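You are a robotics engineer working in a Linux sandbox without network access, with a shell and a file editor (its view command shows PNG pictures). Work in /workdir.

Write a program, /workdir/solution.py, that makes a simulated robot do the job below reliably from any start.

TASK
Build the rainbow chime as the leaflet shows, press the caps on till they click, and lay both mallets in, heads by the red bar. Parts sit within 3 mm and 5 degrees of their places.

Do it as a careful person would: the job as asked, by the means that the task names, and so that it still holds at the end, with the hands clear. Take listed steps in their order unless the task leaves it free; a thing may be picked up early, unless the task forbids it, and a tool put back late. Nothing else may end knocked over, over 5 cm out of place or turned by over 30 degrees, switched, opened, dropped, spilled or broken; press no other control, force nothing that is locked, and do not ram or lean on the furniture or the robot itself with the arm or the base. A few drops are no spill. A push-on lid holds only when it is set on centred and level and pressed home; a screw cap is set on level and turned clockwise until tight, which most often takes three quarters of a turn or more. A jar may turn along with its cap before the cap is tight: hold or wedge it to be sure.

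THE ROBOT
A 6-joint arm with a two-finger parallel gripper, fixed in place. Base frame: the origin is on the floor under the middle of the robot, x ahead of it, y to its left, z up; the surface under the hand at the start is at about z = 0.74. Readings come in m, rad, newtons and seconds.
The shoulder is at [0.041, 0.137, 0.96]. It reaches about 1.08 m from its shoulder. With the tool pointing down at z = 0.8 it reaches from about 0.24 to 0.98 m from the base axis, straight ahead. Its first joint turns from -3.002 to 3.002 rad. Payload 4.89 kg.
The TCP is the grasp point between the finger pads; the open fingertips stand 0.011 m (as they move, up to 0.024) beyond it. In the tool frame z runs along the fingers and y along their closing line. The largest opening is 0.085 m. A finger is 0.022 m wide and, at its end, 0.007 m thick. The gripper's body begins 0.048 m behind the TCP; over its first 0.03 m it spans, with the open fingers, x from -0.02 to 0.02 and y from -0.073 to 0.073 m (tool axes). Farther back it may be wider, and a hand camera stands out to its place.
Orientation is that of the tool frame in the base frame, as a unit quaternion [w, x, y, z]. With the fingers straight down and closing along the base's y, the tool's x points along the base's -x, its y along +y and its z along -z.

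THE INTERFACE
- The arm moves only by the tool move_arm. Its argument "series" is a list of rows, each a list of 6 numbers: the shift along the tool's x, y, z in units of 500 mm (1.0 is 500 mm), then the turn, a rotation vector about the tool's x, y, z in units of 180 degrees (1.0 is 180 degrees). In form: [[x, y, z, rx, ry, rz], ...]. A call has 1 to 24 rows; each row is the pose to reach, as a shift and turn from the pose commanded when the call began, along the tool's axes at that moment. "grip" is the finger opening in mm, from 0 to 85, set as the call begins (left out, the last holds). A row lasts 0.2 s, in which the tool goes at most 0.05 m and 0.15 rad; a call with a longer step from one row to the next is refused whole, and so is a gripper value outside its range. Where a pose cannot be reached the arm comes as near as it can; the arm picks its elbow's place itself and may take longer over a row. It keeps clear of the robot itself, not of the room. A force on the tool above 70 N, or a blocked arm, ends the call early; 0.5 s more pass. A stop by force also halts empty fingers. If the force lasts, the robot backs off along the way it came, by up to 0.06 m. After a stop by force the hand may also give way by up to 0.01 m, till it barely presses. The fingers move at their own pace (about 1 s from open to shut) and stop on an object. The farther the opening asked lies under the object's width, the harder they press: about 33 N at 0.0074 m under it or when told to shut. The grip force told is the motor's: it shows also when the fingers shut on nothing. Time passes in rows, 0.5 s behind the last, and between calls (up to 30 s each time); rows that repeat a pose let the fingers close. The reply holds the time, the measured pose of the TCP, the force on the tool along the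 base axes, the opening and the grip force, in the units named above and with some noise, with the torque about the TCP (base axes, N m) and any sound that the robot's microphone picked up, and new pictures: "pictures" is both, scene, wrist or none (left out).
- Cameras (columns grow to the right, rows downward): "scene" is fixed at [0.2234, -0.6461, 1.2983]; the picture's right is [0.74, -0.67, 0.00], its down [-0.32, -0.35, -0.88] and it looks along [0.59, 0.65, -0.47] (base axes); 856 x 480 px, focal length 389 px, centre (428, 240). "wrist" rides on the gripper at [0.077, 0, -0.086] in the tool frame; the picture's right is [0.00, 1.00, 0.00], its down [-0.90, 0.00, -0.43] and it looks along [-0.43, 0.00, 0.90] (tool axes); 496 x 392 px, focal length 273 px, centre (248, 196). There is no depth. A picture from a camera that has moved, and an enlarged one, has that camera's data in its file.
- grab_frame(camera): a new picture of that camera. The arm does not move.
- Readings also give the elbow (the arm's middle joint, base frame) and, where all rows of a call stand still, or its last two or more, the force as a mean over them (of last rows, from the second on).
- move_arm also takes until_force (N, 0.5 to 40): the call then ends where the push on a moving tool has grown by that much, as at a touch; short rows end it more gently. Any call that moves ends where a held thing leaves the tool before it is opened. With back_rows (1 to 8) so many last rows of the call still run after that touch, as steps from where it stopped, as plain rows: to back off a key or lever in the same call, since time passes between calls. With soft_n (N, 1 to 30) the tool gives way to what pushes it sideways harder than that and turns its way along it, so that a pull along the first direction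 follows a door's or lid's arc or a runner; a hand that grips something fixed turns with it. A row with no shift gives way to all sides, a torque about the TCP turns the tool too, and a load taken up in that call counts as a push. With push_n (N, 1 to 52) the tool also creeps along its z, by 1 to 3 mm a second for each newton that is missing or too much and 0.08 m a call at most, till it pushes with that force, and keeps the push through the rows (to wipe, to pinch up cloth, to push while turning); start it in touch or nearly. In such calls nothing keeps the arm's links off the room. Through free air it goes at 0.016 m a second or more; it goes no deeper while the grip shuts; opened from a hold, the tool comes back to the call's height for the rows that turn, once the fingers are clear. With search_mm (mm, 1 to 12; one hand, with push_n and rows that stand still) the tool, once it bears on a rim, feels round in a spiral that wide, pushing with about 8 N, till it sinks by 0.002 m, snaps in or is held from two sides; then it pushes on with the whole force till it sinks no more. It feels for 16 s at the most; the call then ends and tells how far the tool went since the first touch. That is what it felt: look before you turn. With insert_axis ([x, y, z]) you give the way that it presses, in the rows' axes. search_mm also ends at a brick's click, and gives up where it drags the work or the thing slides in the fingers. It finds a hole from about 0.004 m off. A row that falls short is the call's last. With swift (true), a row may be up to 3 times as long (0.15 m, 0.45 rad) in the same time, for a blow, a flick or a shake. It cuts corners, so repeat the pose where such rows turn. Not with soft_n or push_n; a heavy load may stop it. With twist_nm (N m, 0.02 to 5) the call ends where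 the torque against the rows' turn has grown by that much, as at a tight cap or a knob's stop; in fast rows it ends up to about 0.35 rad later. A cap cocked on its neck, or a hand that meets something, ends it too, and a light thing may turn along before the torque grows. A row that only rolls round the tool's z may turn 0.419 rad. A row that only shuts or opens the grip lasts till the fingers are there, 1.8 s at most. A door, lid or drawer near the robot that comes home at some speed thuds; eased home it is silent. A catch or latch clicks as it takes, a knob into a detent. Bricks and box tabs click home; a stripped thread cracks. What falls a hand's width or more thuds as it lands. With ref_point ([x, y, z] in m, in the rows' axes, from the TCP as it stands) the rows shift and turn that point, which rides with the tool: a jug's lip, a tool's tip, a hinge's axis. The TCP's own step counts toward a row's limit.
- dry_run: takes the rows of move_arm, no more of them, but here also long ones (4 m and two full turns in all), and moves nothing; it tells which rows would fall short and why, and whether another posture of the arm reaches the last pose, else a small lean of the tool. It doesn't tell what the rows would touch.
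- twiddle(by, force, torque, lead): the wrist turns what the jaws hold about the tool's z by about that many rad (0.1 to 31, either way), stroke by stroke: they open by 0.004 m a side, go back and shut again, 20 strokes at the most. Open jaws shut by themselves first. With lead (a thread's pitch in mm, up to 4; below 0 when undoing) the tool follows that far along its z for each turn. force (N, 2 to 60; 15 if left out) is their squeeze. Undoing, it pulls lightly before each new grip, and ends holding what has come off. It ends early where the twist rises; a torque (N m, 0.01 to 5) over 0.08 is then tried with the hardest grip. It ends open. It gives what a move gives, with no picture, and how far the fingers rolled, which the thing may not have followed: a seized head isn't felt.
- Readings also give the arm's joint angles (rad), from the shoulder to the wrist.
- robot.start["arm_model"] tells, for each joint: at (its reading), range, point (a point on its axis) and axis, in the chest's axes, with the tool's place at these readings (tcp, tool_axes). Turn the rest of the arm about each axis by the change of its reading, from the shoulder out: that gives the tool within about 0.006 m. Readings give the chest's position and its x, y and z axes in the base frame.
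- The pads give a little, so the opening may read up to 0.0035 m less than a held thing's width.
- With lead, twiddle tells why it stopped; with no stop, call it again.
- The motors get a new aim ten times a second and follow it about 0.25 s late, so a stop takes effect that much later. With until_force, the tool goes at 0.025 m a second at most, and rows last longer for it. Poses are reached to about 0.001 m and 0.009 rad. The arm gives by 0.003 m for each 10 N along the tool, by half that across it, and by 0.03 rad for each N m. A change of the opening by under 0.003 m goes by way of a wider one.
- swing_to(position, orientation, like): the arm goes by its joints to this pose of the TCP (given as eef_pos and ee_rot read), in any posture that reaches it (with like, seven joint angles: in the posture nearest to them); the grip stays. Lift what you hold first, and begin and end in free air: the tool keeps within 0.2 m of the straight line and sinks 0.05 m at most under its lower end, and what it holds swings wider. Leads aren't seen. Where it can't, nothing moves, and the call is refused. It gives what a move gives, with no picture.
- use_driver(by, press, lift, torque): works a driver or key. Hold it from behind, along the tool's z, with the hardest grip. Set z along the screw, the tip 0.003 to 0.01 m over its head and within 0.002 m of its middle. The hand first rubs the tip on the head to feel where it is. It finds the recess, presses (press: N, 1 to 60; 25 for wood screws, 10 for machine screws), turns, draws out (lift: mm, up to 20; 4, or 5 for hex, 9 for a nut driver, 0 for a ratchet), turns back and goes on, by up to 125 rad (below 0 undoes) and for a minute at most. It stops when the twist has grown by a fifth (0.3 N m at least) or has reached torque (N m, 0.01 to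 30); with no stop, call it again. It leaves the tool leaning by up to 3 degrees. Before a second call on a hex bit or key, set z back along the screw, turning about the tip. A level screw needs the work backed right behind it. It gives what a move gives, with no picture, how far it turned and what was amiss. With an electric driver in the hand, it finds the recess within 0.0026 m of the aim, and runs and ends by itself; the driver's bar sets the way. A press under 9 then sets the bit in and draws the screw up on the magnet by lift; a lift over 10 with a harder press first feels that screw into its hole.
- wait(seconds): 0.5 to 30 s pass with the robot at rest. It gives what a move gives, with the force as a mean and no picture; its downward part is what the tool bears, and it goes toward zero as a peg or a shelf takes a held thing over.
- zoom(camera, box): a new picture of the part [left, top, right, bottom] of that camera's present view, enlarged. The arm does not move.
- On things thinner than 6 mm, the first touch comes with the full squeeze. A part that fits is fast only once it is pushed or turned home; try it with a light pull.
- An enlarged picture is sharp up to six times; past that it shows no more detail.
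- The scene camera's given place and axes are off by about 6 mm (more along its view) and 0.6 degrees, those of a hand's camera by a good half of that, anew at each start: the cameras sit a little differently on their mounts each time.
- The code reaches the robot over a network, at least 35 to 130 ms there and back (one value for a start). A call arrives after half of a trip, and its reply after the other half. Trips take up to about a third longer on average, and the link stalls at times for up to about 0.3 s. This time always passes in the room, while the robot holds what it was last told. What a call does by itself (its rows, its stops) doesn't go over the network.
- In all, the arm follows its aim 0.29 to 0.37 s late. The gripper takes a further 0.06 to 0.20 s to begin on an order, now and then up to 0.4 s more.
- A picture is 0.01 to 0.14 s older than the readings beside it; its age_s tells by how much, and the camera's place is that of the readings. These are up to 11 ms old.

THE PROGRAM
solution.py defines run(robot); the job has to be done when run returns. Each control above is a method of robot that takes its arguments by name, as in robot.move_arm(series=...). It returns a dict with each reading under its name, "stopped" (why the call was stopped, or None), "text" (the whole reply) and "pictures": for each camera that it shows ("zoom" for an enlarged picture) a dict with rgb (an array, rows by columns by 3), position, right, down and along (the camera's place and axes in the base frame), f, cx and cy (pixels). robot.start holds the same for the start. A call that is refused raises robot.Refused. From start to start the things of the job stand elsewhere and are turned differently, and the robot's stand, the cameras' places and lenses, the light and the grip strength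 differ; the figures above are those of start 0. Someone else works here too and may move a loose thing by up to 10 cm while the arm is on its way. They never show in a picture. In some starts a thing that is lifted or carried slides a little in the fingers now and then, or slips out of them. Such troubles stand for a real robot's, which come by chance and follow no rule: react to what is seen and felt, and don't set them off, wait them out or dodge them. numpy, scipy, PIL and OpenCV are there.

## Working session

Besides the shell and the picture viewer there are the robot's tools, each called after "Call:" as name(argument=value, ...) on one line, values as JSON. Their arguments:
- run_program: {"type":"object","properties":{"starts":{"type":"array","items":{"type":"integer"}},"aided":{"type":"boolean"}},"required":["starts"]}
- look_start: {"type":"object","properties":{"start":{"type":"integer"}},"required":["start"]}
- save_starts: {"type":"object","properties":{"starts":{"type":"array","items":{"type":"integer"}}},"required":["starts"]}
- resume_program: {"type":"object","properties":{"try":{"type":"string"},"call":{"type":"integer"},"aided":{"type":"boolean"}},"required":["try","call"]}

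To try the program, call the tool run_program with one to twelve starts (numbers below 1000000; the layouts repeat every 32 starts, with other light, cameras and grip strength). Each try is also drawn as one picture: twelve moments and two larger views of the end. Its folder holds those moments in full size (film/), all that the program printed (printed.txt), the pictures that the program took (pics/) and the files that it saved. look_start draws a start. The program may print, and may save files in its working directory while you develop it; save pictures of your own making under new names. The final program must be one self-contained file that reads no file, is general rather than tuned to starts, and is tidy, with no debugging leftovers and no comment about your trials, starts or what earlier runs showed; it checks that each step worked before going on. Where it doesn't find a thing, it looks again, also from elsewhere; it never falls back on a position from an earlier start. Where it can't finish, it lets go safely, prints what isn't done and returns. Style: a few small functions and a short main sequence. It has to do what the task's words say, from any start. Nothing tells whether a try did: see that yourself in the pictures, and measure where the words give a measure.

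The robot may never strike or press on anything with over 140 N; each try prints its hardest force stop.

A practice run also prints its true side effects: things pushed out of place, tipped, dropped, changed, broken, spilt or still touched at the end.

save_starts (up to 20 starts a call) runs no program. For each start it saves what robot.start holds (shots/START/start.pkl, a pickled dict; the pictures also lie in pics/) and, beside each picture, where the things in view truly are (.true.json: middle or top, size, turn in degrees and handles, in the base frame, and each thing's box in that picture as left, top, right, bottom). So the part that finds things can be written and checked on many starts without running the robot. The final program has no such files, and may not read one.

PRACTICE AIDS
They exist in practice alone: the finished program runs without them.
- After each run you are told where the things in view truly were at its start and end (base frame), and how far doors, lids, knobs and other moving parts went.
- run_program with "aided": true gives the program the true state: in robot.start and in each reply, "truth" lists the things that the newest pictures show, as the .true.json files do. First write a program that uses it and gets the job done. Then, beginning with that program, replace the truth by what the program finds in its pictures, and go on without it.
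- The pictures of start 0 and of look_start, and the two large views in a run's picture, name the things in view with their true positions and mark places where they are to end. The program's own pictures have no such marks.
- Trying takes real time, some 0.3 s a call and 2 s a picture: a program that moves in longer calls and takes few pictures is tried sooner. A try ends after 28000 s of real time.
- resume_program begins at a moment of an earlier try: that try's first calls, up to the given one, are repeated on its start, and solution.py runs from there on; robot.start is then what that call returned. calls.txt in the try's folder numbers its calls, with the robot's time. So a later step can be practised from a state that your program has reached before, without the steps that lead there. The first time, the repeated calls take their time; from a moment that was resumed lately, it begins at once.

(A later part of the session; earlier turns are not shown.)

```bash
cd /workdir; cat src/c_vision.py
```

```text
# ---------------------------------------------------------------- pictures

def camera_turn(picture):
    return Rotation.from_matrix(np.array([picture[name] for name in ("right", "down", "along")]).T).as_rotvec()


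class View:
    """A wrist picture with the hand's state. mount, shared by all views, leads from the TCP to the camera."""

    def __init__(self, picture, tool, opening, mount):
        self.given = pose(tool[:3, 3], camera_turn(picture))
        self.focal, self.centre = picture["f"], np.array([picture["cx"], picture["cy"]]) - .5
        self.tool, self.opening, self.mount = tool, opening, mount
        self.rgb = cv2.GaussianBlur(picture["rgb"].astype(np.float32), (0, 0), .6)
        self.tone = (self.rgb - .6 * self.rgb.mean(2, keepdims=True)) / np.percentile(self.rgb, 70)
        self.raw = picture["rgb"]  #D

    @property
    def eye(self):
        return (self.given @ self.mount)[:3, 3]

    def project(self, points, step=np.zeros(6)):
        local = apply(inv(self.given @ self.mount @ pose(step[:3], step[3:])), points)
        return local[..., :2] / np.maximum(local[..., 2:], 5) * self.focal + self.centre

    def hidden(self, screens=()):
        """The mask of the pixels on or near the fingers, the screens and the picture's rim."""
        solids = [apply(self.tool, solid) for solid in fingers(self.opening)] + list(screens)
        return cv2.dilate(self.cover(solids), np.ones((7, 7), np.uint8), borderValue=1)

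    def cover(self, solids):
        """The mask of the pixels that these solids fill."""
        mask = np.zeros(self.rgb.shape[:2], np.uint8)
        for solid in solids:
            cv2.fillConvexPoly(mask, cv2.convexHull(np.int32(self.project(solid) * 8)), 1, shift=3)
        return mask

    @cached_property
    def hsv(self):
        """Hue (-30 to 330), saturation and value, with the grey table taken as neutral and of value 1."""
        pixels = self.rgb[self.hidden() == 0]
        grey = pixels[(np.ptp(pixels, axis=1) < .22 * pixels.max(1)) & (pixels.max(1) > 35)]
        hsv = cv2.cvtColor(self.rgb / np.median(grey if len(grey) > 500 else pixels.mean(1), axis=0), cv2.COLOR_RGB2HSV)
        hsv[..., 0] = (hsv[..., 0] + 30) % 360 - 30
        return hsv


def sample(image, pixels, outside=0):
    flat = np.float32(pixels).reshape(-1, pixels.shape[-2], 2)
    values = cv2.remap(image, flat, None, cv2.INTER_LINEAR, borderValue=outside)
    return values.reshape(pixels.shape[:-1] + image.shape[2:])


def likeness(view, colour):
    """From 0 to 1, how well each pixel has the colour."""
    return np.float32(np.prod([np.interp(view.hsv[..., i], ramp, (0, 1, 1, 0)) for i, ramp in enumerate(colour)], axis=0))


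def floor_grid(centre, radius, pitch):
    steps = np.arange(-radius, radius + 1, pitch)
    return centre + steps[None, :, None] * X + steps[:, None, None] * Y


def from_above(views, images, grid, screens=()):
    """The images laid on the grid's points, the nearest view counting most; 0 where none shows a point."""
    total, weight = 0, 0
    for view, image in zip(views, images):
        pixels = view.project(grid)
        near = np.float32(300 / norm(grid - view.eye, axis=-1)) ** 4
        shown = near * (sample(1 - view.hidden(screens), pixels) > 0)
        total, weight = total + shown * sample(image, pixels), weight + shown
    return np.float32(total / (weight + 1e-9))


def template(shape, turn, pitch):
    """Masks, with the shape's origin in the middle, of its footprint and of the rim round that."""
    half = int(norm(shape.corners, axis=1).max() / pitch + 16 / pitch)
    inside = np.zeros((2 * half + 1,) * 2, np.uint8)
    for solid in shape.at(turn):
        cv2.fillConvexPoly(inside, cv2.convexHull(np.int32((solid[:, :2] / pitch + half) * 8)), 1, shift=3)
    away = cv2.distanceTransform(1 - inside, cv2.DIST_L2, 3) * pitch
    return inside > 0, (away > 3) & (away < 13)


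def contrast(shape, turn, pitch, maps, at):
    """How well the shape stands out at a cell: in its own colours, unlike each side of its rim, on the table."""
    inside, rim = template(shape, turn, pitch)
    *likes, grey = [cv2.getRectSubPix(image, inside.shape, (float(at[1]), float(at[0]))) for image in maps]
    local = apply(inv(turn), floor_grid(0, len(inside) // 2 * pitch, pitch)) - shape.corners.mean(0) * Y
    side = np.where(abs(local[..., 0]) - shape.size[0] / 2 > abs(local[..., 1]) - shape.size[1] / 2,
                    2 * np.sign(local[..., 0]), np.sign(local[..., 1]))
    like = np.max(likes, axis=0)
    around = [like[rim & (side == which)].mean() for which in (-2, -1, 1, 2) if (rim & (side == which)).any()]
    own = likes[0][inside].mean()
    if shape is MALLET:
        own = min(likes[0][inside & (local[..., 0] > -80)].mean(), likes[1][inside & (local[..., 0] < -84)].mean())
    return (own - (np.mean(around) + max(around)) / 2) * (.4 + .6 * grey[rim].mean())


def spot(shape, views, centre, radius, screens=()):
    """Rough poses of the upright shape round a point on its floor, by its colours: (score, pose), best first."""
    pitch = 4 if shape is BASE else 2
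    radius = (radius + shape.size[0] / 2) // pitch * pitch
    grid = floor_grid(centre - Z * shape.corners[:, 2].min(), radius, pitch)
    maps = [from_above(views, [likeness(view, colour) for view in views], grid, screens) for colour in shape.colours + [GREY]]
    like = np.max(maps[:-1], axis=0)
    best, angles = np.zeros(like.shape), np.zeros(like.shape)
    step = 360 if shape is CAP else np.clip(60 * shape.size[1] / shape.size[0], 3, 6)
    for angle in np.arange(0, 360 if shape in (MALLET, BASE) else 180, step):
        inside, rim = template(shape, spin(Z, angle), pitch)
        score = cv2.filter2D(like, -1, np.float32(inside / inside.sum() - rim / rim.sum()))
        angles[score > best] = angle
        best = np.maximum(best, score)
    found = []
    while len(found) < (80 if shape is CAP else 16) and best.max() > .1:
        at = np.unravel_index(best.argmax(), best.shape)
        turn = spin(Z, angles[at])
        found.append((contrast(shape, turn, pitch, maps, at), pose(grid[at]) @ turn))
        best[(abs(apply(inv(found[-1][1]), grid)) < np.maximum(shape.size * (.5, .7, .7), 14)).all(-1)] = 0
    return sorted([item for item in found if item[0] > .08], key=lambda item: -item[0])


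# ---------------------------------------------------------------- fitting a shape to the edges in pictures

def along_loop(loop, pixels, spacing):
    """Evenly spaced points on a closed line, and its normals in the picture."""
    steps = np.roll(pixels, -1, axis=0) - pixels
    ends = np.r_[0, np.cumsum(norm(steps, axis=1))]
    count = int(np.clip(ends[-1] / spacing, 12, 250))
    at = (np.arange(count) + .5) * ends[-1] / count
    side = np.searchsorted(ends, at) - 1
    share = ((at - ends[side]) / np.diff(ends)[side])[:, None]
    return loop[side] * (1 - share) + np.roll(loop, -1, axis=0)[side] * share, unit(steps[side, ::-1] * (1, -1))


def outline(shape, frame, view, hidden):
    """The shape's visible edge points in its own frame, their normals in the picture and their groups."""
    filled = view.cover(shape.at(frame))
    points, normals, groups = [], [], []
    height = apply(inv(frame), view.eye)[2]
    facing = [mark for mark in shape.marks if height * np.copysign(1, mark[0, 2]) > 20]
    for index, loop in enumerate(shape.solids + facing):
        pixels, is_solid = view.project(apply(frame, loop)), index < len(shape.solids)
        order = cv2.convexHull(np.float32(pixels), returnPoints=False)[:, 0]
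        where, normal = along_loop(loop[order], pixels[order], 4)
        at = view.project(apply(frame, where))
        keep = sample(hidden, at, 1) == 0
        if is_solid:
            keep &= sample(filled, at + 2 * normal) == 0
        lengthwise = unit(view.project(apply(frame, where + X)) - at)
        points.append(where[keep])
        normals.append(normal[keep])
        groups.append((abs((lengthwise * normal).sum(1)) > .7)[keep] if is_solid else np.full(keep.sum(), 2))
    return np.vstack(points), np.vstack(normals), np.concatenate(groups)


def find_edges(view, pixels, normals, reach):
    """For each pixel, the offset of the likeliest edge along its normal, and how clear that edge is (0 to 1)."""
    offsets = np.arange(-reach - 2, reach + 2.1, .5)
    profile = sample(view.tone, pixels[:, None] + offsets[:, None] * normals[:, None])
    slope = norm(gaussian_filter1d(profile, 1.2, axis=1, order=1, mode="nearest"), axis=2) * 2
    before, here, after = slope[:, :-2], slope[:, 1:-1], slope[:, 2:]
    offsets = offsets[1:-1]
    clear = here / (here + .02) * (here >= before) * (here >= after) * (abs(offsets) <= reach)
    at = np.arange(len(pixels)), (clear * np.sqrt(here) * np.exp(-(offsets / reach) ** 2)).argmax(1)
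    fine = .25 * (before[at] - after[at]) / (before[at] - 2 * here[at] + after[at] - 1e-9)
    return offsets[at[1]] + np.clip(fine, -.25, .25), clear[at]


def match(shape, frame, view, hidden, reach):
    points, normals, groups = outline(shape, frame, view, hidden)
    if len(points) < 12:
        return None
    pixels = view.project(apply(frame, points))
    offsets, clear = find_edges(view, pixels, normals, reach)
    agree = clear * np.exp(-(offsets / 1.3) ** 2)
    support = np.mean([agree[groups == group].mean() for group in range(3) if (groups == group).sum() > 3])
    sides = np.where(groups < 2, np.arctan2(*normals.T) // (np.pi / 3), 9)
    weakest = min([1] + [agree[sides == side].mean() for side in range(-3, 3) if (sides == side).sum() > 3])
    return dict(view=view, weakest=weakest, points=points, normals=normals, edges=pixels + offsets[:, None] * normals,
                weights=clear * 6 / np.sqrt(len(points) + 30), support=support)


def misses(matches, frame, camera=np.zeros(6)):
    """How far the shape's outline in this pose lies from the matched edges, in pixels."""
    return np.concatenate([((m["view"].project(apply(frame, m["points"]), camera) - m["edges"]) * m["normals"]).sum(1)
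                           for m in matches])


def solve(matches, place, step, spread, slack):
    """A robust Gauss-Newton step. place(step) gives the thing's pose; step[6:], if any, moves the camera."""
    probes = step + np.vstack([np.zeros(len(step)), np.diag(spread * 1e-3)])
    miss, *near = [misses(matches, place(probe), probe[6:] if len(step) > 6 else np.zeros(6)) for probe in probes]
    slopes = (np.array(near) - miss).T * 1e3
    weights = np.concatenate([m["weights"] for m in matches]) ** 2 / .3 ** 2
    change = np.zeros(len(step))
    for _ in range(4):
        robust = weights / (1 + ((miss + slopes @ change) / slack) ** 2)
        change = -np.linalg.solve(slopes.T * robust @ slopes + np.eye(len(step)), slopes.T * robust @ miss + step / spread)
    return step + change * spread


def best_of(fits):
    return max(fits, key=lambda item: item[1])


def fit(shape, view, guess, spread, tries, screens=(), axes=np.eye(3), enough=.7):
    """The pose near the guess that suits the edges in the view best, and its support (0 to 1).

    spread is how far off the guess may be along and about the axes (mm, degrees); screens may hide the shape.
    """
    spread, hidden, best = np.array(spread) * np.repeat([1, DEG], 3), view.hidden(screens), (guess, 0)
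    for attempt in range(tries):
        step = RANDOM.normal(size=6) * spread * np.clip((attempt - 2) / 6, 0, 1)
        for reach in (22, 14, 9, 6, 4, 3, 2, 2)[5 if attempt == 0 else 2 * (attempt % 2):]:
            if found := match(shape, nudged(guess, step, axes), view, hidden, reach):
                step = solve([found], lambda s: nudged(guess, s[:6], axes), step, spread, reach / 4)
        found = match(shape, nudged(guess, step, axes), view, hidden, 5)
        if found and found["support"] > best[1]:
            best = nudged(guess, step, axes), found["support"]
        if best[1] > enough:
            break
    return best


def fit_all(shape, views, guess, spread, tries, screens=()):
    """Like fit, for several views: each is fitted alone, and they lose support if no one pose suits them all."""
    fits = [fit(shape, view, guess, spread, tries, screens) for view in views]
    lead = best_of(fits)
    fits = [best_of([own, fit(shape, view, lead[0], spread, tries, screens)]) if own[1] < lead[1] - .1 else own
            for view, own in zip(views, fits)]
    seen = [match(shape, frame, view, view.hidden(screens), 2) for view, (frame, _) in zip(views, fits)]
    if None in seen:
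        return guess, 0
    step, spread = np.zeros(6), np.array(spread) * np.repeat([1, DEG], 3)
    for slack in (40, 10, 3, 2):
        step = solve(seen, lambda s: nudged(lead[0], s), step, spread, slack)
    frame = nudged(lead[0], step)
    discord = max(np.mean(abs(misses([m], frame) - misses([m], own))) * norm(own[:3, 3] - m["view"].eye) / m["view"].focal
                  for m, (own, _) in zip(seen, fits))
    return frame, np.mean([support for _, support in fits]) / (1 + (discord / 1.5) ** 4)


def recognise(shape, views, guesses, screens):
    """The pose and support of a part near one of the upright guesses, on whatever side it lies and however it leans."""
    level, loose, fits = (2, 2, 3, .3, .3, 4), (3, 3, 4, 10, 10, 10), []
    for guess in guesses:
        fits.append(fit_all(shape, views, guess, level, 8, screens(guess)))
        if fits[-1][1] > .68:
            return fits[-1]
    rough = [fit(shape, views[-1], raised(guess @ rest, shape.corners[:, 2].min() - lowest(rest, shape.solids)), loose,
                 max(4, 40 // len(shape.rests)), screens(guess)) for guess in guesses[:2] for rest in shape.rests]
    for frame, _ in sorted(rough, key=lambda item: -item[1])[:4]:
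        frame, support = fit_all(shape, views, frame, loose, 10, screens(frame))
        fits.append((frame, support - .05 - .05 * (tilt(frame) > 30)))
    return best_of(fits)
```

```bash
cd /workdir; cat src/d_arm.py src/e_plan.py
```

```text
# ---------------------------------------------------------------- the arm

SHOULDER = np.array([60, 0, 960])
TABLE = 740
DOWN = spin(Y, 180)


def posture(tool):
    """For a tool pose: how far the arm is stretched, the height of its wrist, its heading and its last joint."""
    wrist = tool[:3, 3] - 242 * tool[:3, 2] - SHOULDER
    heading = np.arctan2(wrist[1], wrist[0]) - np.arcsin(min(134 / norm(wrist[:2]), 1))
    across = np.array([-np.sin(heading), np.cos(heading), 0])
    link = unit(np.cross(tool[:3, 2], across))
    knuckle = wrist - 100 * link - 134 * across
    return norm(knuckle), knuckle[2] + SHOULDER[2], heading, np.arctan2(tool[:3, 1] @ link, -tool[:3, 0] @ link)


def reachable(tool):
    stretch, height, _, roll = posture(tool)
    return 330 < stretch < 809 and height > TABLE + 125 and abs(roll) < 165 * DEG


def drawn_in(tool):
    """The pose, drawn toward the robot as far as the arm's length demands."""
    while posture(tool)[0] > 811:
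        tool = pose(2 * unit((SHOULDER - tool[:3, 3]) * (1, 1, 0))) @ tool
    return tool


def between(a, b, shares):
    """Poses on the way from a to b, rolling the way that the last joint can go."""
    def parts(tool):
        axis = np.cross(-Z, tool[:3, 2])
        lean = unit(axis) * np.arctan2(norm(axis), -tool[2, 2])
        level = pose(turn=-lean) @ tool @ DOWN
        ahead = posture(tool)[2] - posture(tool)[3]
        return np.r_[tool[:3, 3], lean, ahead + (np.arctan2(level[1, 0], level[0, 0]) - ahead + np.pi) % (2 * np.pi) - np.pi]
    mixed = parts(a) + np.outer(shares, parts(b) - parts(a))
    return [pose(row[:3], row[3:6]) @ pose(turn=Z * row[6]) @ DOWN for row in mixed]


def in_steps(poses, stride):
    """The way through the poses, cut into rows of at most stride mm and 0.13 rad."""
    rows = []
    for a, b in zip(poses, poses[1:]):
        rough = between(a, b, np.linspace(0, 1, 5))
        turn = 4 * max(norm(gap(p, q)[3:]) for p, q in zip(rough, rough[1:]))
        count = int(max(norm(gap(a, b)[:3]) / stride, turn / .13) + .999)
        rows += between(a, b, np.arange(1, count + 1) / max(count, 1))
    return rows or poses[-1:]


class Arm:
    """Drives the robot by poses in the base frame. aim is the commanded pose, tool the measured one."""

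    def __init__(self, robot):
        self.robot, self.heard = robot, ""
        self.read(robot.start)
        self.aim = self.tool
        picture = robot.start["pictures"]["wrist"]
        turn = pose(turn=camera_turn(picture))
        self.mount = pose(turn[:3, :3].T @ (np.array(picture["position"]) * 1000 - self.tool[:3, 3]))
        self.eye_turn = inv(self.tool) @ pose(self.tool[:3, 3]) @ turn
        self.focal, self.frame = picture["f"], np.array(picture["rgb"].shape[1::-1])

    def read(self, reply):
        self.tool = pose(np.array(reply["eef_pos"]) * 1000, Rotation.from_quat(np.roll(reply["ee_rot"], -1)).as_rotvec())
        self.opening, self.squeeze = reply["width"] * 1000, reply["grip_force"]
        self.force = np.array(reply["ft_force"])
        self.heard += str(reply.get("heard", ""))

    @property
    def holding(self):
        return self.squeeze > 5 and self.opening > 2.5

    def follow(self, rows, **options):
        """Run through the poses. Returns False if the robot stopped on the way."""
        for first in range(0, len(rows), 24):
            chunk = rows[first:first + 24]
            series = [(gap(self.aim, row) / np.repeat([500, np.pi], 3)).tolist() for row in chunk]
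            reply = self.robot.move_arm(series=series, **options)
            self.read(reply)
            if reply["stopped"] or norm(gap(self.tool, chunk[-1])[:3]) > 15:
                self.aim = min(in_steps([self.aim] + chunk, .25), key=lambda row: norm(row[:3, 3] - self.tool[:3, 3]))
                if "the measured one" in str(reply["stopped"]) or norm(gap(self.aim, self.tool)[:3]) > 5:
                    self.aim = self.tool
                return False
            self.aim = chunk[-1]
        return True

    def move(self, *poses, stride=42, **options):
        rows = [drawn_in(row) for row in in_steps([self.aim, *poses], stride)]
        return self.follow(rows + rows[-1:], **options)

    def creep(self, tool, force, speed):
        """Go straight to the pose at this speed (mm/s), unless the push grows by force (N) first."""
        return self.follow(in_steps([self.aim, tool], speed / 5), until_force=force)

    def settle(self, tool, arm_length=30):
        """Correct the pose until points up to arm_length from the TCP are where they should be."""
        for _ in range(4):
            miss = gap(self.tool, tool)
            if norm(miss[:3]) + norm(miss[3:]) * arm_length < .9:
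                break
            self.aim = nudged(self.aim, gap(self.aim, self.tool) / 2, self.aim[:3, :3])
            self.move(tool, stride=1)

    def feel(self):
        """Feel round for the seat of a part that bears on its rim."""
        reply = self.robot.move_arm(series=[[0] * 6] * 2, push_n=8, search_mm=3, insert_axis=(-self.aim[2, :3]).tolist())
        self.read(reply)
        note("search", reply["text"][-300:].replace("\n", " "))  #D
        sunk = pose(self.tool[:3, 3] - self.aim[:3, 3] - self.force * .3) @ self.aim
        self.aim = self.tool if reply["stopped"] else sunk

    def grip(self, opening):
        self.follow([self.aim], grip=float(opening))

    def picture(self, corners=None):
        """A new wrist view, enlarged on these points if they are given and small in the picture."""
        if corners is not None:
            local = apply(inv(self.tool @ self.eye_turn @ self.mount), corners)
            pixels = local[:, :2] / local[:, 2:] * self.focal + self.frame / 2
            size = self.frame * max(1 / 5, ((np.ptp(pixels, axis=0) + 36) / self.frame).max())
            if size[0] < .7 * self.frame[0]:
                corner = np.clip((pixels.min(0) + pixels.max(0) - size) / 2, 0, self.frame - size)
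                reply = self.robot.zoom(camera="wrist", box=[int(edge) for edge in (*corner, *(corner + size))])
                return View(reply["pictures"]["zoom"], self.tool, self.opening, self.mount)
        return View(self.robot.grab_frame(camera="wrist")["pictures"]["wrist"], self.tool, self.opening, self.mount)


# ---------------------------------------------------------------- choosing grasps

def either_way(*sizes):
    return [0] + [sign * size for size in sizes for sign in (1, -1)]


LEANS = either_way(6, 12, 18, 24, 30, 35, 40, 45, 55)
ROLLS = either_way(4, 8, 12, 16, 20, 25)
STANCES = [DOWN @ spin(X, roll) @ spin(Y, lean) for lean in LEANS for roll in either_way(20, 35)]
PLAY = 11               # how much wider than a part the fingers open to take it
BACK = pose(-Z * 35)    # from the grip back to where the hand looks at the part


def cloud(shape, frame, pitch=5):
    """Points spread over the shape's upper faces."""
    def steps(values):
        return np.linspace(values.min(), values.max(), int(np.ptp(values) / pitch) + 2)
    return apply(frame, np.vstack([box(steps(s[:, 0]), steps(s[:, 1]), [s[:, 2].max()]) for s in shape.solids]))


def clearances(tool, solids, points):
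    """How far the box round each of these solids of the tool frame keeps from the points."""
    local = apply(inv(tool), points[norm(points - tool[:3, 3], axis=1) < 330]).T.copy()
    for solid in solids:
        yield np.maximum(solid.min(0)[:, None] - local, local - solid.max(0)[:, None]).max(0).min(initial=99)


@dataclass
class Grasp:
    shape: Shape
    hold: np.ndarray    # the part's pose in the tool frame
    jaw: np.ndarray     # the closing line in the part's frame
    width: float
    cost: float

    @property
    def load(self):
        return self.shape.at(self.hold)

    def hand(self, play):
        return fingers(self.width)[:1] + fingers(self.width + play) + BODY


def grasps(shape, frame, chance):
    """All the ways to hold the part as it lies, the plainest first; chance shuffles the order somewhat."""
    ways = []
    for jaw in np.vstack([shape.jaws, -np.array(shape.jaws)]):
        closing, level = frame[:3, :3] @ jaw, np.eye(4)
        if abs(closing[2]) > .55:
            continue
        along = unit(np.cross(Z, closing))
        level[:3, :3] = np.c_[along, closing, np.cross(along, closing)]
        width = np.ptp((shape.solids[0] if shape is MALLET else shape.corners) @ jaw)
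        clumsy = 6 * (width > 40) + abs(jaw[2]) * (2 + 25 * norm(jaw[:2])) + chance * RANDOM.random()
        for lean, roll, less, shift in itertools.product(LEANS, [0] if shape is CAP else ROLLS, (0, 1, 2.5, 4, 6), either_way(.5, 1)):
            cost = (lean / 18) ** 2 + (roll / (15 if shape is MALLET else 7)) ** 2 + less ** 2 / 8 + 7 * abs(shift)
            ways.append((cost + clumsy + chance * RANDOM.random(), jaw, level, width, lean, roll, less, shift))
    for cost, jaw, level, width, lean, roll, less, shift in sorted(ways, key=lambda way: way[0]):
        slope, is_long = np.sin(lean * DEG), shape.size[0] * (1 - abs(jaw[0])) > 40
        across = np.clip(np.clip(-16 * slope, -8, 8) + 8 * shift * (not is_long), -8, 8)
        depth = shape.dip - less - 11 * abs(slope) - across * slope
        if depth - abs(np.sin(roll * DEG)) * width / 2 > -1:
            middle = apply(frame, X * (shape.grip + is_long * shift * shape.size[0] / 4))
            pinch = np.array([across + depth * slope, 0, fingertip(width) - depth * np.cos(lean * DEG)])
            tool = pose(middle) @ level @ spin(X, roll) @ spin(Y, lean) @ pose(-pinch)
            yield Grasp(shape, inv(tool) @ frame, jaw, width, cost)


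def awkwardness(tool):
    stretch, _, _, roll = posture(tool)
    return (roll / 2) ** 2 + 8 * (1 + tool[2, 2]) + max(stretch - 795, 0) / 10


def stance(grasp):
    """The tool pose that best sets the held part down upright, or at least on its side, at the origin: (cost, pose)."""
    ups = np.array([tool[2, :3] for tool in STANCES]).T
    part, hand = [(np.vstack(solids) @ ups).min(0) for solids in (grasp.load, grasp.hand(2 * PLAY))]
    floor = np.minimum(part, hand - 1)
    balance = np.arctan2(*grasp.shape.size[1:]) / DEG
    tilts = np.arccos(np.clip(grasp.hold[:3, 2] @ ups, -1, 1)) / DEG
    costs = np.interp(tilts, (balance - 30, balance - 14, balance, 110, 135), (0, 6, 40, 42, 80))
    costs += (part - floor) ** 2 / 2 + 16 * (1 + ups[2]) + 10 * ups[1] ** 2
    tool = STANCES[costs.argmin()]
    return costs.min(), pose(np.r_[-(tool @ grasp.hold)[:2, 3], -floor[costs.argmin()]]) @ tool
```

```bash
cd /workdir; cat src/f_bench.py src/g_job.py
```

```text
# ---------------------------------------------------------------- the bench: what is where

SURVEY = [(520, -32, 0), (520, 0, 0), (520, 32, 0), (700, 26, 0), (700, 0, 0), (700, -26, 0),
          (800, -28, 20), (800, -12, 20), (800, 18, 20)]    # the hand's distance, heading and outward lean
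SIGHTS = [(0, 0, 0), (0, 22, 0), (-55, 10, -14), (-100, 0, 12), (-40, -8, 14),
          (40, -8, -14), (100, 0, -12), (55, 10, 14)]       # the hand's yaw, lean and sideways lean
MIDDLE = np.array([780, 0, TABLE])
FLOORS = (0, 18, 32, 48)                                    # heights of table, base, rails and bars


class Unfinished(Exception):
    pass


class Bench:
    """Knows the base, the leaflet and the parts built in so far, and takes the hand round them."""

    def __init__(self, arm):
        self.arm, self.grasp, self.base, self.leaflet = arm, None, None, np.zeros((0, 3))
        self.views, self.leads, self.done = [], {}, []

    @property
    def table(self):
        return TABLE if self.base is None else self.base[2, 3] - BASE.stand

    @property
    def centre(self):
        """The point of the table under the middle of the base."""
        return apply(self.base, -40 * Y - BASE.stand * Z)

    @property
    def load(self):
        return self.grasp.load if self.arm.holding else []

    def screens(self, height):
        """The solids of the chime and of the held part that reach above this height."""
        solids = [solid for place in FIXTURES + self.done for solid in place.shape.at(self.base @ place.frame)]
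        solids += [apply(self.arm.tool, solid) for solid in self.load]
        return [solid for solid in solids if solid[:, 2].max() > height + 3]

    def obstacles(self):
        return np.vstack([self.leaflet] + [cloud(place.shape, self.base @ place.frame) for place in FIXTURES + self.done])

    def is_free(self, tool, hand, obstacles, margin):
        return (reachable(tool) and lowest(tool, hand) > self.table + .5 + margin
                and all(room > margin for room in clearances(tool, hand, obstacles)))

    def travel(self, tool, opening=85):
        """Go to above the pose, over the things on the table and round the leaflet. An empty hand opens."""
        arm, hand = self.arm, fingers(self.arm.opening) + BODY + self.load
        ends = [drawn_in(raised(end, max(self.table + 78 - lowest(end, hand), 0))) for end in (arm.aim, tool)]
        room = min([30] + [min(clearances(end, hand, self.leaflet)) - 3 for end in ends])
        shares = np.linspace(0, 1, 9)
        for bulge in range(0, 300, 30):
            way = [drawn_in(pose(-X * bulge * min(1, 4 * share, 4 - 4 * share)) @ step)
                   for share, step in zip(shares, between(*ends, shares))]
            if min(min(clearances(step, hand, self.leaflet)) for step in way) > room:
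                break
        if ends[0][2, 3] > arm.aim[2, 3] + 5 and not arm.move(ends[0]):
            return False
        return arm.move(*(way if bulge else ends)[1:], **({} if arm.holding else {"grip": float(opening)}))

    def outlook(self, point, distance, sights):
        """Go to the first of the sights that shows the point from this far, in reach and clear of the leaflet."""
        for yaw, lean, side in sights:
            tool = spin(Z, np.arctan2(point[1], point[0]) / DEG + yaw) @ DOWN @ spin(Y, -lean) @ spin(X, side)
            tool[:3, 3] = point - tool[:3, :3] @ (np.array([77, 0, -86]) + distance * np.array([-.24, 0, .97]))
            if reachable(tool) and min(clearances(tool, fingers(85) + BODY + self.load, self.leaflet)) > 25:
                return self.travel(tool)

    def look(self, point, distance, sides=(0,)):
        self.outlook(point, distance, itertools.product((0, 25, -25, 60, -60), (0, 10, 20, 30, 40), sides))
        return self.arm.picture()

    def survey(self):
        self.views = []
        for distance, heading, lean in SURVEY:
            self.travel(spin(Z, heading) @ pose((distance, 0, 1060)) @ DOWN @ spin(Y, -lean))
            self.views.append(self.arm.picture())


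# ---------------------------------------------------------------- finding the base and the leaflet

def fit_base(bench, view, spread, tries):
    return fit(BASE, view, bench.base, spread, tries, bench.screens(bench.base[2, 3] + 7), enough=.6)


def find_base(bench, views, centre, radius):
    """Spot the base in the views and measure it from nearer. Once known, it keeps its height and rough heading."""
    known, floor = bench.base, np.r_[centre[:2], bench.table + BASE.stand]
    spread = (8, 8, 6, .5, .5, 3) if known is None else (8, 8, .1, .02, .02, 3)
    for _, guess in spot(BASE, views, floor, radius)[:3]:
        view, fits = bench.look(apply(guess, -40 * Y), 340), []
        for frame in guess, guess @ pose(-80 * Y, Z * np.pi):
            if known is None or frame[:3, 0] @ known[:3, 0] > 0:
                bench.base = frame
                fits.append(fit_base(bench, view, spread, 40))
        frame, support = best_of(fits)
        note("base", show(frame), [round(f[1], 2) for f in fits])  #D
        bench.base = frame if support > .45 else known
        if support > .45:
            return True
    return False


def follow_base(bench):
    """Measure the base anew from above, and look for it if it was moved."""
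    frame, support = fit_base(bench, bench.look(bench.centre, 340), (1.5, 1.5, .1, .02, .02, .4), 12)
    note("overview", gap(bench.base, frame) / np.repeat([1, DEG], 3), round(support, 2))  #D
    if support > .55:
        bench.base = frame
    elif not find_base(bench, [bench.look(bench.centre, 420)], bench.centre, 160):
        bench.survey()
        if not find_base(bench, bench.views, MIDDLE, 350):
            raise Unfinished("the base is lost from sight")


def find_leaflet(bench):
    """The leaflet stands behind the base; unless it is seen, it is taken to stand right against it."""
    behind = np.array([apply(bench.base, BASE.corners)[:, 0].max() + 35, bench.base[1, 3], bench.table])
    seen = [frame for _, frame in spot(LEAFLET_FOOT, bench.views, behind, 100) if abs(frame[1, 0]) > .9]
    foot = seen[0] if seen else pose(behind, Z * 90 * DEG)
    foot = foot @ spin(Z, 180 * (foot[0, 1] < 0))
    bench.leaflet = cloud(LEAFLET, foot @ pose(-15 * Y, X * 70 * DEG), 15)
    note("leaflet", len(seen), show(foot))  #D


def calibrate(bench):
    """Find the camera's true mount from views of the base at many angles. False if they do not agree."""
    seen = []
    for yaw, lean, side in SIGHTS:
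        if bench.outlook(apply(bench.base, -25 * Y), 240, [(yaw, lean, side), (yaw, lean + 15, side)]):
            view = bench.arm.picture()
            frame, support = fit_base(bench, view, (5, 5, 4, .7, .7, 1), 40)
            note("calib", yaw, show(frame), round(support, 2))  #D
            if support > .45:
                seen.append(match(BASE, frame, view, view.hidden(bench.screens(bench.base[2, 3] + 7)), 2))
    if len(seen) < 5:
        return False
    level = pose(bench.base[:3, 3], Z * np.arctan2(bench.base[1, 0], bench.base[0, 0]))
    step, spread = np.zeros(12), np.array([9, 9, 9, 1e-3, 1e-3, .03] + [9] * 3 + [.02] * 3)
    for slack in (20, 5, 1, .4, .4):
        step = solve(seen, lambda s: nudged(level, s[:6]), step, spread, slack)
    miss = np.median(abs(misses(seen, nudged(level, step[:6]), step[6:])))
    note("mount", step[6:9], step[9:] * 1e3, "base", show(nudged(level, step[:6])), "median px", round(miss, 3))  #D
    if miss < .3:
        bench.base = nudged(level, step[:6])
        bench.arm.mount[:] = bench.arm.mount @ pose(step[6:9], step[9:])
    return miss < .3


def get_bearings(bench):
    for _ in range(4):
        bench.base = None
        bench.survey()
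        if find_base(bench, bench.views, MIDDLE, 350):
            find_leaflet(bench)
            if calibrate(bench):
                return find_leaflet(bench)
    raise Unfinished("the base was not found")


# ---------------------------------------------------------------- finding a loose part

def candidates(bench, shape, views, centre, radius, floors=()):
    """Rough poses, best first, of the parts of this shape that are neither built in nor noted for later."""
    built = [bench.base @ place.frame for place in bench.done if place.shape is shape]
    screens = [solid for frame in built for solid in shape.at(frame)]
    found = [(score + .1 * (floor == shape.stand), frame) for floor in {shape.stand, *floors}
             for score, frame in spot(shape, views, np.r_[centre[:2], bench.table + floor], radius, screens)]
    found = [(score, frame) for score, frame in sorted(found, key=lambda item: -item[0])
             if all(norm((frame[:3, 3] - lead)[:2]) > 15 for lead in bench.leads[shape])]
    note("spot", shape.name, [(round(s, 2), *f[:3, 3].round()) for s, f in found[:8]])  #D
    return [frame for _, frame in found]


def inspect(bench, shape, point):
    """Look at the point from two sides. Gives the pose of the loose part there, a wide view and near ones, or None."""
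    wides, nears = [], []
    for sides in (0,), (22, -22):
        wides.append(bench.look(point, max(220, 1.2 * shape.size[0]), sides))
        guesses = candidates(bench, shape, wides, point, 40, FLOORS if nears else ())
        guesses.sort(key=lambda frame: norm((frame[:3, 3] - point)[:2]) > 25)
        if not guesses:
            return None
        point = guesses[0][:3, 3]
        nears.append(bench.arm.picture(apply(guesses[0], shape.corners * 1.15)))
    frame, support = recognise(shape, nears, guesses[:3], bench.screens)
    note("inspect", shape.name, show(frame), round(support, 2))  #D
    if support > .42 and not any(is_at(shape, frame, bench.base @ place.frame, 6) for place in bench.done):
        return frame, wides[0], nears


def leads(bench, shape, first):
    """Points where a loose part may lie: the given ones, those of the last survey, the base, those of new surveys."""
    yield from first
    noted = bench.leads[shape]
    left = sum(place.shape is shape and place not in bench.done for step in STEPS for place in step)
    for spare in (0, 2, 6):
        if spare:
            yield bench.centre
            bench.survey()
        if not noted:
            found = [frame[:3, 3] for frame in candidates(bench, shape, bench.views, MIDDLE, 560)[:left + spare]]
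            noted += found if spare else sorted(found, key=norm)
        while noted:
            yield noted.pop(0)


def find(bench, shape, first):
    """Find a loose part of this shape at one of the leads or round it."""
    noted = bench.leads.setdefault(shape, [])
    for point in leads(bench, shape, first):
        found = inspect(bench, shape, point)
        for frame in [] if found else candidates(bench, shape, [bench.look(point, 400)], point, 170)[:3]:
            found = found or inspect(bench, shape, frame[:3, 3])
        if found:
            noted[:] = [lead for lead in noted if norm((lead - found[0][:3, 3])[:2]) > 20]
            return found
    raise Unfinished(f"no loose {shape.name} was found")


def is_at(shape, frame, goal, tolerance):
    """Whether the part is within so many mm, and twice as many degrees, of the goal."""
    gaps = [gap(goal @ turn, frame) * (1, 1, 1, 1, 1, shape is not CAP) for turn in shape.turns]
    return any(norm(miss[:3]) < tolerance and norm(miss[3:]) < 2 * tolerance * DEG for miss in gaps)


def is_seated(bench, place):
    """Whether the part is seen at its place, from where the hand is or else from nearer."""
    shape, goal = place.shape, bench.base @ place.frame
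    for nearer in (False, True):
        if nearer:
            bench.look(goal[:3, 3], max(220, shape.size[0]))
        view = bench.arm.picture(apply(goal, shape.corners))
        frame, support = fit(shape, view, goal, (1.5, 1.5, .5, 1, 1, 1), 10, enough=.55)
        note("seated", gap(goal, frame) / np.repeat([1, DEG], 3), round(support, 2), shape.name)  #D
        if support > .36 and is_at(shape, frame, goal, 2.5):
            return True
    return False


# ---------------------------------------------------------------- planning how to handle a part

def clutter(bench, shape, frame, view):
    """Points over whatever is not bare table round the part."""
    grid = floor_grid(np.r_[frame[:2, 3], bench.table + 8], 140, 4).reshape(-1, 3)
    own = cv2.dilate(view.cover(shape.at(frame)), np.ones((9, 9), np.uint8))
    filled = (likeness(view, GREY) < .4) & (own == 0) & (view.hidden() == 0)
    return grid[sample(np.uint8(filled), view.project(grid)) > 0] + Z * 14


def seat(bench, grasp, place, obstacles, margin):
    """The handiest turn in which the hand can set the part at its place: (cost, turn), or None."""
    options = []
    for turn in grasp.shape.turns:
        tool = bench.base @ place.frame @ turn @ inv(grasp.hold)
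        if reachable(raised(tool, grasp.shape.entry + 8)):
            options.append((awkwardness(tool) + (grasp.shape is STRIP) * 20 * abs(turn[2, 1]), tool, turn))
    for cost, tool, turn in sorted(options, key=lambda option: option[0]):
        if bench.is_free(tool, grasp.hand(7), obstacles, margin):
            return cost, turn


def plan(bench, shape, frame, view, place, chance):
    """The best grasp that works where the part lies and at its place or, without a place, on the table; or None."""
    obstacles, around = bench.obstacles(), clutter(bench, shape, frame, view)
    best, least = None, 3 * chance + (50 if place else 150)
    for grasp in grasps(shape, frame, chance):
        if grasp.cost > least:
            break
        tool, hand = frame @ inv(grasp.hold), grasp.hand(PLAY)
        cost = grasp.cost + awkwardness(tool) + (0 if place else stance(grasp)[0])
        if cost < least and reachable(raised(tool, 20)) and bench.is_free(tool, hand, obstacles, .5):
            cost += np.clip(8 - min(clearances(tool, hand, around)), 0, 12) ** 2 / 15
            if place and cost < least:
                cost += (seat(bench, grasp, place, obstacles, 1) or [np.inf])[0]
            if cost < least:
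                best, least = grasp, cost
    note("plan", shape.name, bool(place), *([show(frame @ inv(best.hold) @ DOWN), best.jaw, round(best.cost, 1), round(least, 1)] if best else []))  #D
    return best


def parking(bench, grasp):
    """The tool pose that sets the held part down on the roomiest bare spot beside the base."""
    grid = floor_grid(bench.centre, 480, 8)
    bare = from_above(bench.views, [likeness(view, GREY) for view in bench.views], grid, bench.screens(0)) > .5
    filled = np.vstack([grid[~bare] + Z * 5, grid[~bare] + Z * 25, bench.obstacles()])
    room = np.minimum(8 * cv2.distanceTransform(np.uint8(bare), cv2.DIST_L2, 3), 70)
    merit = room - abs(norm(grid[..., :2], axis=-1) - 650) / 6 - norm(grid - bench.centre, axis=-1) / 12
    merit[(abs(grid - bench.centre) > (200, 420, 1)).any(-1)] = -np.inf
    spots = grid[::4, ::4].reshape(-1, 3)[np.argsort(-merit[::4, ::4].ravel())[:12]]
    upright, solids = stance(grasp)[1], grasp.hand(2 * PLAY) + grasp.load
    return max((pose(point) @ spin(Z, yaw) @ upright for point in spots for yaw in range(0, 360, 20)),
               key=lambda tool: min(25, *clearances(tool, solids, filled)) - awkwardness(tool) + 99 * reachable(tool))


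# ---------------------------------------------------------------- handling a part

def take(bench, grasp, frame, views):
    """Grip the part and lift it. False if it was not there or is not held."""
    arm, shape, tool = bench.arm, grasp.shape, frame @ inv(grasp.hold)
    if not (bench.travel(tool @ BACK, grasp.width + PLAY) and arm.creep(tool @ BACK, 10, 25)):
        return False
    near, screens = arm.picture(apply(frame, shape.corners)), bench.screens(frame[2, 3] + shape.size[2] / 2)
    again, support = fit(shape, near, frame, (2, 2, 2, .5, .5, 2), 12, screens)
    both, agreed = fit_all(shape, views + [near], again, (2, 2, 3, .3, .3, 2), 3, screens)
    note("pregrasp", gap(frame, again)[:3], round(support, 2), gap(frame, both) / np.repeat([1, DEG], 3), round(agreed, 2))  #D
    tool = (both if agreed > .8 * support and norm(gap(again, both)[:3]) < 4 else again) @ inv(grasp.hold)
    tool = raised(tool, max(bench.table + .7 - lowest(tool, grasp.hand(PLAY)), 0))
    if support < .33 or min(clearances(tool, grasp.hand(PLAY), bench.obstacles())) < -1.5:
        return False
    arm.move(tool @ BACK)
    arm.settle(tool @ BACK, 0)
    if arm.creep(tool, 10, 20):
        arm.settle(tool, 0)
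    elif gap(arm.tool, tool)[2] < 3.5:
        arm.move(arm.tool @ pose(-Z), stride=2)
    else:
        note("blocked on the way down", gap(tool, arm.tool)[:3])  #D
        arm.move(tool @ BACK)
        return False
    arm.grip(0)
    bench.grasp, grasp.hold = grasp, pose(gap(arm.tool, tool)[:3] * (1, 0, 1)) @ grasp.hold
    note("gripped", round(arm.opening, 1), arm.squeeze, gap(tool, arm.tool)[:3], arm.force)  #D
    tool = arm.aim
    if arm.holding and arm.opening < grasp.width + 6 and arm.creep(raised(tool, max(20, shape.entry + 5)), 12, 25):
        return True
    if arm.holding:
        arm.move(tool, stride=5)
    let_go(arm, grasp.width + PLAY, arm.aim @ BACK)
    return False


def measure(arm, grasp):
    """Update the part's pose in the fingers from a picture. False if it is not seen there."""
    shape, axes = grasp.shape, arm.tool[:3, :3]
    if not arm.holding:
        return False
    view = arm.picture(apply(arm.tool @ grasp.hold, shape.corners))
    closing = grasp.hold[:3, :3] @ grasp.jaw
    square = nudged(grasp.hold, np.r_[0, 0, 0, np.cross(closing, Y * np.sign(closing[1]))])
    fits = [fit(shape, view, arm.tool @ hold, (1.5, .6, 1, 1.5, 1.5, .5), 5, axes=axes)
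            for hold in [square] + [grasp.hold] * int(abs(closing[1]) < .999)]
    frame, support = best_of(fits)
    if support < .65:
        view = arm.picture(apply(arm.tool @ grasp.hold, shape.corners * 1.5))
        slid = fit(shape, view, frame, (6, .6, 4, 2, 10, .5), 60, axes=axes, enough=.65)
        note("wide hold", round(support, 2), round(slid[1], 2))  #D
        frame, support = slid if slid[1] > support + .06 else (frame, support)
    note("hold", gap(pose(), inv(arm.tool) @ frame @ inv(grasp.hold))[3:] / DEG, (inv(arm.tool) @ frame - grasp.hold)[:3, 3], [round(f[1], 2) for f in fits], round(support, 2), round(arm.opening, 1))  #D
    if support > .3:
        grasp.hold = inv(arm.tool) @ frame
    return support > .3


def insert(arm, shape, tool):
    """Lower the held part from over its seat. True if it went all the way down and, if it is a cap, clicked."""
    def short():
        return arm.tool[2, 3] - tool[2, 3]

    arm.move(raised(tool, shape.entry + 2), stride=1.5)
    arm.settle(raised(tool, shape.entry + 2), shape.size[0] / 2)
    note("entry", gap(raised(tool, shape.entry + 2), arm.tool) / np.repeat([1, DEG], 3))  #D
    arm.heard = ""
    arm.creep(raised(tool, -4), 6, 5)
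    note("sunk", arm.tool[:3, 3] - tool[:3, 3], arm.force, arm.heard)  #D
    if short() > 4.5:
        arm.feel()
        note("felt", arm.tool[:3, 3] - tool[:3, 3], arm.force, arm.heard)  #D
    if shape is not CAP:
        return arm.holding and short() < (4 if shape is MALLET else 2.5)
    for force in (14, 24):
        if short() < 4.5 and "snap" not in arm.heard:
            arm.creep(raised(tool, -force * .7), force, 4)
            note("pressed", arm.tool[:3, 3] - tool[:3, 3], arm.force, arm.heard)  #D
    return "snap" in arm.heard


def put(bench, grasp, place):
    """Carry the held part to its place, seat it and let go. False if that failed."""
    arm, entry, checked = bench.arm, grasp.shape.entry, False

    def tool(height=0):
        return raised(bench.base @ place.frame @ found[1] @ inv(grasp.hold), height)

    for _ in range(4):
        found = seat(bench, grasp, place, bench.obstacles(), -1)
        if not (found and arm.holding and bench.travel(tool(entry + 12))):
            return False
        frame, support = fit_base(bench, arm.picture(), (1, 1, .1, .02, .02, .2), 12)
        note("base check", gap(bench.base, frame) / np.repeat([1, DEG], 3), round(support, 2))  #D
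        if support > .4 and norm((frame - bench.base) @ place.frame[:, 3]) < 1.5:
            bench.base = frame
        elif support < .4 or not checked:
            follow_base(bench)
            checked = True
            continue
        if not (arm.creep(tool(entry + 9), 8, 25) and measure(arm, grasp)):
            return False
        if bench.is_free(tool(), grasp.hand(7), bench.obstacles(), -1.5):
            if insert(arm, grasp.shape, tool()):
                let_go(arm, grasp.width + 7, raised(arm.aim, 35))
                return True
            arm.move(raised(arm.aim, entry + 8), stride=5)
            follow_base(bench)
            checked = True
    return False


def let_go(arm, opening, away):
    arm.grip(min(opening, 85))
    arm.move(away, stride=12)


def park(bench, grasp):
    """Set the held part down on the table, as upright as the hand can, to take it anew."""
    arm, tool = bench.arm, parking(bench, grasp)
    note("park", show(tool @ DOWN), "part", show(tool @ grasp.hold), round(tilt(tool @ grasp.hold)))  #D
    bench.travel(tool)
    if arm.creep(raised(tool, 8), 6, 25):
        arm.creep(raised(tool, -2), 3, 8)
    note("parked", arm.tool[:3, 3] - tool[:3, 3], arm.force)  #D
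    let_go(arm, arm.opening + 2 * PLAY, arm.aim @ BACK)


# ---------------------------------------------------------------- the job

def fill(bench, place, first):
    """Fetch a part, looking first at the given points, and build it in; one that lies badly is set upright first."""
    arm, shape = bench.arm, place.shape
    for attempt in range(10):
        frame, wide, nears = find(bench, shape, first)
        direct = tilt(frame) < 35 and plan(bench, shape, frame, wide, place, attempt)
        grasp = direct or plan(bench, shape, frame, wide, None, attempt)
        if not grasp:
            first = [frame[:3, 3]]
            continue
        if take(bench, grasp, frame, nears) and direct and measure(arm, grasp) and put(bench, grasp, place):
            return bench.done.append(place)
        note("TROUBLE", shape.name, arm.opening, show(arm.tool @ DOWN))  #D
        if arm.holding:
            park(bench, grasp)
        first = [np.r_[(arm.tool @ inv(BACK))[:2, 3], bench.table + 10], bench.centre]
    raise Unfinished(f"the {shape.name} would not go in")


def build(bench, step):
    """Fill the places of one step of the leaflet, then check them all and redo those that are amiss."""
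    if bench.done:
        bench.survey()
    for redo in (False, True, True):
        for place in step:
            if place not in bench.done:
                fill(bench, place, [apply(bench.base, place.frame[:3, 3])] * redo)
        follow_base(bench)
        amiss = [place for place in step if not is_seated(bench, place)]
        bench.done = [place for place in bench.done if place not in amiss]
        if not amiss:
            return
    raise Unfinished(f"the {amiss[0].shape.name} does not stay in its place")


def run(robot):
    bench = Bench(Arm(robot))
    try:
        get_bearings(bench)
        for step in STEPS:
            build(bench, step)
    except (Unfinished, robot.Refused) as reason:
        if bench.arm.holding:
            park(bench, bench.grasp)
        left = [place.shape.name for step in STEPS for place in step if place not in bench.done]
        print(f"Stopped: {reason}. Not built in: {', '.join(left)}.")
    bench.travel(bench.arm.aim)
```

```bash
cd /workdir/dev; cat ed.py; cat build.py; cat tail.py; cat hook_drop.py; cat hook_small.py; cat odd.py; cat v5.py
```

```text
def sub(f,a,b,n=1):
    f='/workdir/'+(f if '/' in f else 'src/'+f); s=open(f).read(); assert s.count(a)>=1,(f,a); open(f,'w').write(s.replace(a,b,n))
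def span(f,a,b,new):
    f='/workdir/src/'+f; s=open(f).read(); i=s.index(a); j=s.index(b,i+1) if b else len(s); open(f,'w').write(s[:i]+new+s[j:])
import glob,sys
src=''.join(open(f).read() for f in sorted(glob.glob('/workdir/src/*.py')))
if len(sys.argv)>1 and sys.argv[1]=='final':
    src=''.join(l for l in src.splitlines(True) if not l.rstrip().endswith('#D'))
else:
    src+=open('/workdir/dev/tail.py').read()
    for f in sys.argv[1:]: src+=open(f).read()
open('/workdir/solution.py','w').write(src); compile(src,'solution.py','exec'); print(len(src.splitlines()),'lines')


# ---- development only
import pickle, time, traceback, sys
np.set_printoptions(precision=2, suppress=True, linewidth=250, legacy='1.25')
LOG, NOTES_, FITS, STATE = [], [], [], {'t': 0, 'pics': 0}
def show(T):
    return np.r_[T[:3, 3], Rotation.from_matrix(T[:3, :3]).as_euler('xyz', degrees=True)].round(1)
def note(*a):
    NOTES_.append(f"{STATE['t']:6.1f} c{len(LOG) - 1} p{STATE['pics'] - 1} " + ' '.join(str(x) for x in a))
_view_init = View.__init__
def _vi(self, *a):
    _view_init(self, *a); self.id = STATE['pics'] - 1
View.__init__ = _vi
_POOL = {}
def _share(screens):
    return [_POOL.setdefault(x.tobytes(), np.float32(x)) for x in screens]
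def _keepfit(shape, views, guess, spread, tries, screens, out, by, **k):
    if by not in ('fit_all', '<listcomp>') or 'axes' in k:
        FITS.append(dict(shape=shape.name, views=[v.id for v in views], guess=guess, spread=spread, tries=tries, screens=_share(screens), k=k, out=out,
                         mount=views[0].mount.copy(), by=by))
    return out
_fit, _fit_all = fit, fit_all
def fit(shape, view, guess, spread, tries, screens=(), **k):
    return _keepfit(shape, [view], guess, spread, tries, screens, _fit(shape, view, guess, spread, tries, screens, **k), sys._getframe(1).f_code.co_name, **k)
def fit_all(shape, views, guess, spread, tries, screens=()):
    return _keepfit(shape, views, guess, spread, tries, screens, _fit_all(shape, views, guess, spread, tries, screens), sys._getframe(1).f_code.co_name)
class Spy:
    def __init__(s, robot):
        s.r, s.start, s.Refused = robot, robot.start, robot.Refused
        s.keep('start', {}, robot.start)
    def keep(s, name, k, r):
        d = {a: b for a, b in r.items() if a not in ('pictures', 'text')}
        d['call'], d['args'] = name, k
        d['pictures'] = {c: {**p, 'rgb': cv2.imencode('.jpg', p['rgb'], [cv2.IMWRITE_JPEG_QUALITY, 96, cv2.IMWRITE_JPEG_SAMPLING_FACTOR, cv2.IMWRITE_JPEG_SAMPLING_FACTOR_444])[1]} for c, p in r.get('pictures', {}).items() if c != 'scene'}
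        STATE['pics'] += len(d['pictures']); STATE['t'] = r.get('clock', STATE['t']); LOG.append(d)
        if r.get('stopped') and 'as much as was asked' not in r['stopped']: note('STOP', r['stopped'][:150])
        if r.get('heard') and r['heard'] != 'snap': note('HEARD', r['heard'])
    def __getattr__(s, name):
        def call(**k):
            r = getattr(s.r, name)(**k); s.keep(name, k, r); return r
        return call
_run = run
def run(robot):
    t = time.process_time()
    try: _run(Spy(robot))
    except Exception: note('CRASH', traceback.format_exc()); print(traceback.format_exc()[-600:])
    finally:
        note('end cpu', round(time.process_time() - t))
        pickle.dump((LOG, FITS), open('log.pkl', 'wb')); open('notes.txt', 'w').write('\n'.join(NOTES_) + '\n')
        print('troubles', sum('TROUBLE' in n for n in NOTES_), 'calls', len(LOG))


# ---- development only: let chosen parts fall during the carry, to practise picking them up again
DROPS = None
_put, _fill = put, fill
def put(bench, grasp, place):
    global DROPS
    arm = bench.arm
    if DROPS is None:
        R = np.random.default_rng(int(abs(bench.base[:3, 3].sum()) * 1000))
        DROPS = {'R': R, 'left': [step[i] for step, n in zip(STEPS, COUNTS) for i in R.permutation(len(step))[:n]]}
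    if place not in DROPS['left']:
        return _put(bench, grasp, place)
    DROPS['left'].remove(place)
    found = seat(bench, grasp, place, bench.obstacles(), -1)
    hand = fingers(arm.opening) + BODY + bench.load
    ends = [drawn_in(raised(e, max(bench.table + 78 - lowest(e, hand), 0))) for e in (arm.aim, bench.base @ place.frame @ found[1] @ inv(grasp.hold))]
    arm.move(ends[0])
    rows = [drawn_in(r) for r in in_steps(ends, 42)]
    k = int(DROPS['R'].uniform(*SHARE) * len(rows))
    if k: arm.follow(rows[:k])
    arm.follow((rows[k:] + rows[-1:] * 2)[:2], grip=float(min(grasp.width + 25, 85)))
    note('DROP', place.shape.name, k, 'of', len(rows), 'over', apply(inv(bench.base), arm.tool[:3, 3]).round())
    return False
def fill(bench, place, first):
    try: _fill(bench, place, first)
    except Unfinished as e:
        note('FAILED', e)
        raise
COUNTS, SHARE = (1, 2, 2, 1, 1), (.1, 1)
STEPS[:] = STEPS[2:4]
COUNTS, SHARE = (7, 2), (.05, .3)
_leads = leads
def leads(bench, shape, first):
    for n, point in enumerate(_leads(bench, shape, first)):
        if n > 3: return
        yield point
def fill(bench, place, first):
    try: _fill(bench, place, first)
    except Unfinished as e:
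        note('FAILED', e)
def is_seated(bench, place): return True
import sys,re,glob,numpy as np
def nums(s): return [float(x) for x in re.findall(r'-?\d+\.?\d*(?:e-?\d+)?',s)]
W=int(sys.argv[2]) if len(sys.argv)>2 else 125
for d in sorted(glob.glob(f'/workdir/runs/{sys.argv[1]}*/notes.txt')):
    print('==',d.split('/')[-2]); part=''; low=0
    for l in open(d):
        w=l.split(); 
        if len(w)<4 or not w[1].startswith('c'): print(l[:150].rstrip()); continue
        k=w[3]; n=nums(' '.join(w[4:])); odd=k in('TROUBLE','STOP','HEARD','felt','CRASH','blocked','!','park','DROP','end','FAILED')
        if k=='STOP' and 'it sank' in l: odd=False
        if k=='plan': part=w[4]; odd='False' in l or len(n)<3 or n[-1]>14
        if k=='base' and w[4]!='check': odd=float(w[0])>50
        if k=='base' and w[4]=='check': odd=max(map(abs,n[:2]))>1.2 or n[6]<.5
        if k=='overview': odd=max(map(abs,n[:2]))>1 or n[6]<.6
        if k=='hold': odd=max(map(abs,n[3:6]))>2.5 or abs(n[1])>4 or abs(n[2])>2 or n[-2]<.5
        if k=='pregrasp': odd=max(map(abs,n[:2]))>2 or n[3]<.5
        if k=='seated': odd=max(map(abs,n[:3]))>1.8 or n[6]<.45
        if k=='inspect':
            odd=.36<n[-1]<.55; low+=n[-1]<=.36
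        if k=='pressed': odd='snap' not in l
        if k=='end': l=l.strip()+f' low inspects {low}'
        if odd: print(part[:6].ljust(6),re.sub(r' +',' ',l.strip())[:W])
from t import *
ims=[]
for run in sys.argv[1:]:
    L,F,V=newlog(run); G={}
    for f in F:
        if f['by'] in('attempt',) and f['shape']=='cap':
            g=G.setdefault(tuple(f['views']),[])
            if tilt(f['guess'])<.01: g.append(f)
    for ids,fs in G.items():
        if fs[-1]['out'][1]>.68: continue
        f=fs[0]; vs=[V(i,f['mount']) for i in ids]
        t0=time.time(); fr,s=recognise(CAP,vs,[f['guess'] for f in fs],lambda h:f['screens']); t0=time.time()-t0
        own=[fit(CAP,v,fr,(1,1,1,3,3,3),2,f['screens'])[0] for v in vs]
        ms=[match(CAP,o,v,v.hidden(f['screens']),5) for o,v in zip(own,vs)]
        ws=[round(float(m['weakest']),2) if m else 0 for m in ms]
        if s>.27: ims.append(overlay(vs[-1],CAP,own[-1],crop=True,size=(186,147),txt=f'{ids[-1]} {s:.2f} {tilt(fr):.0f}')); cv2.putText(ims[-1],str(ws),(3,140),0,.45,(255,0,0),1)
        print(ids[-1],round(s,2),ws,round(t0),end=' | ')
save('m',ims,8)
```

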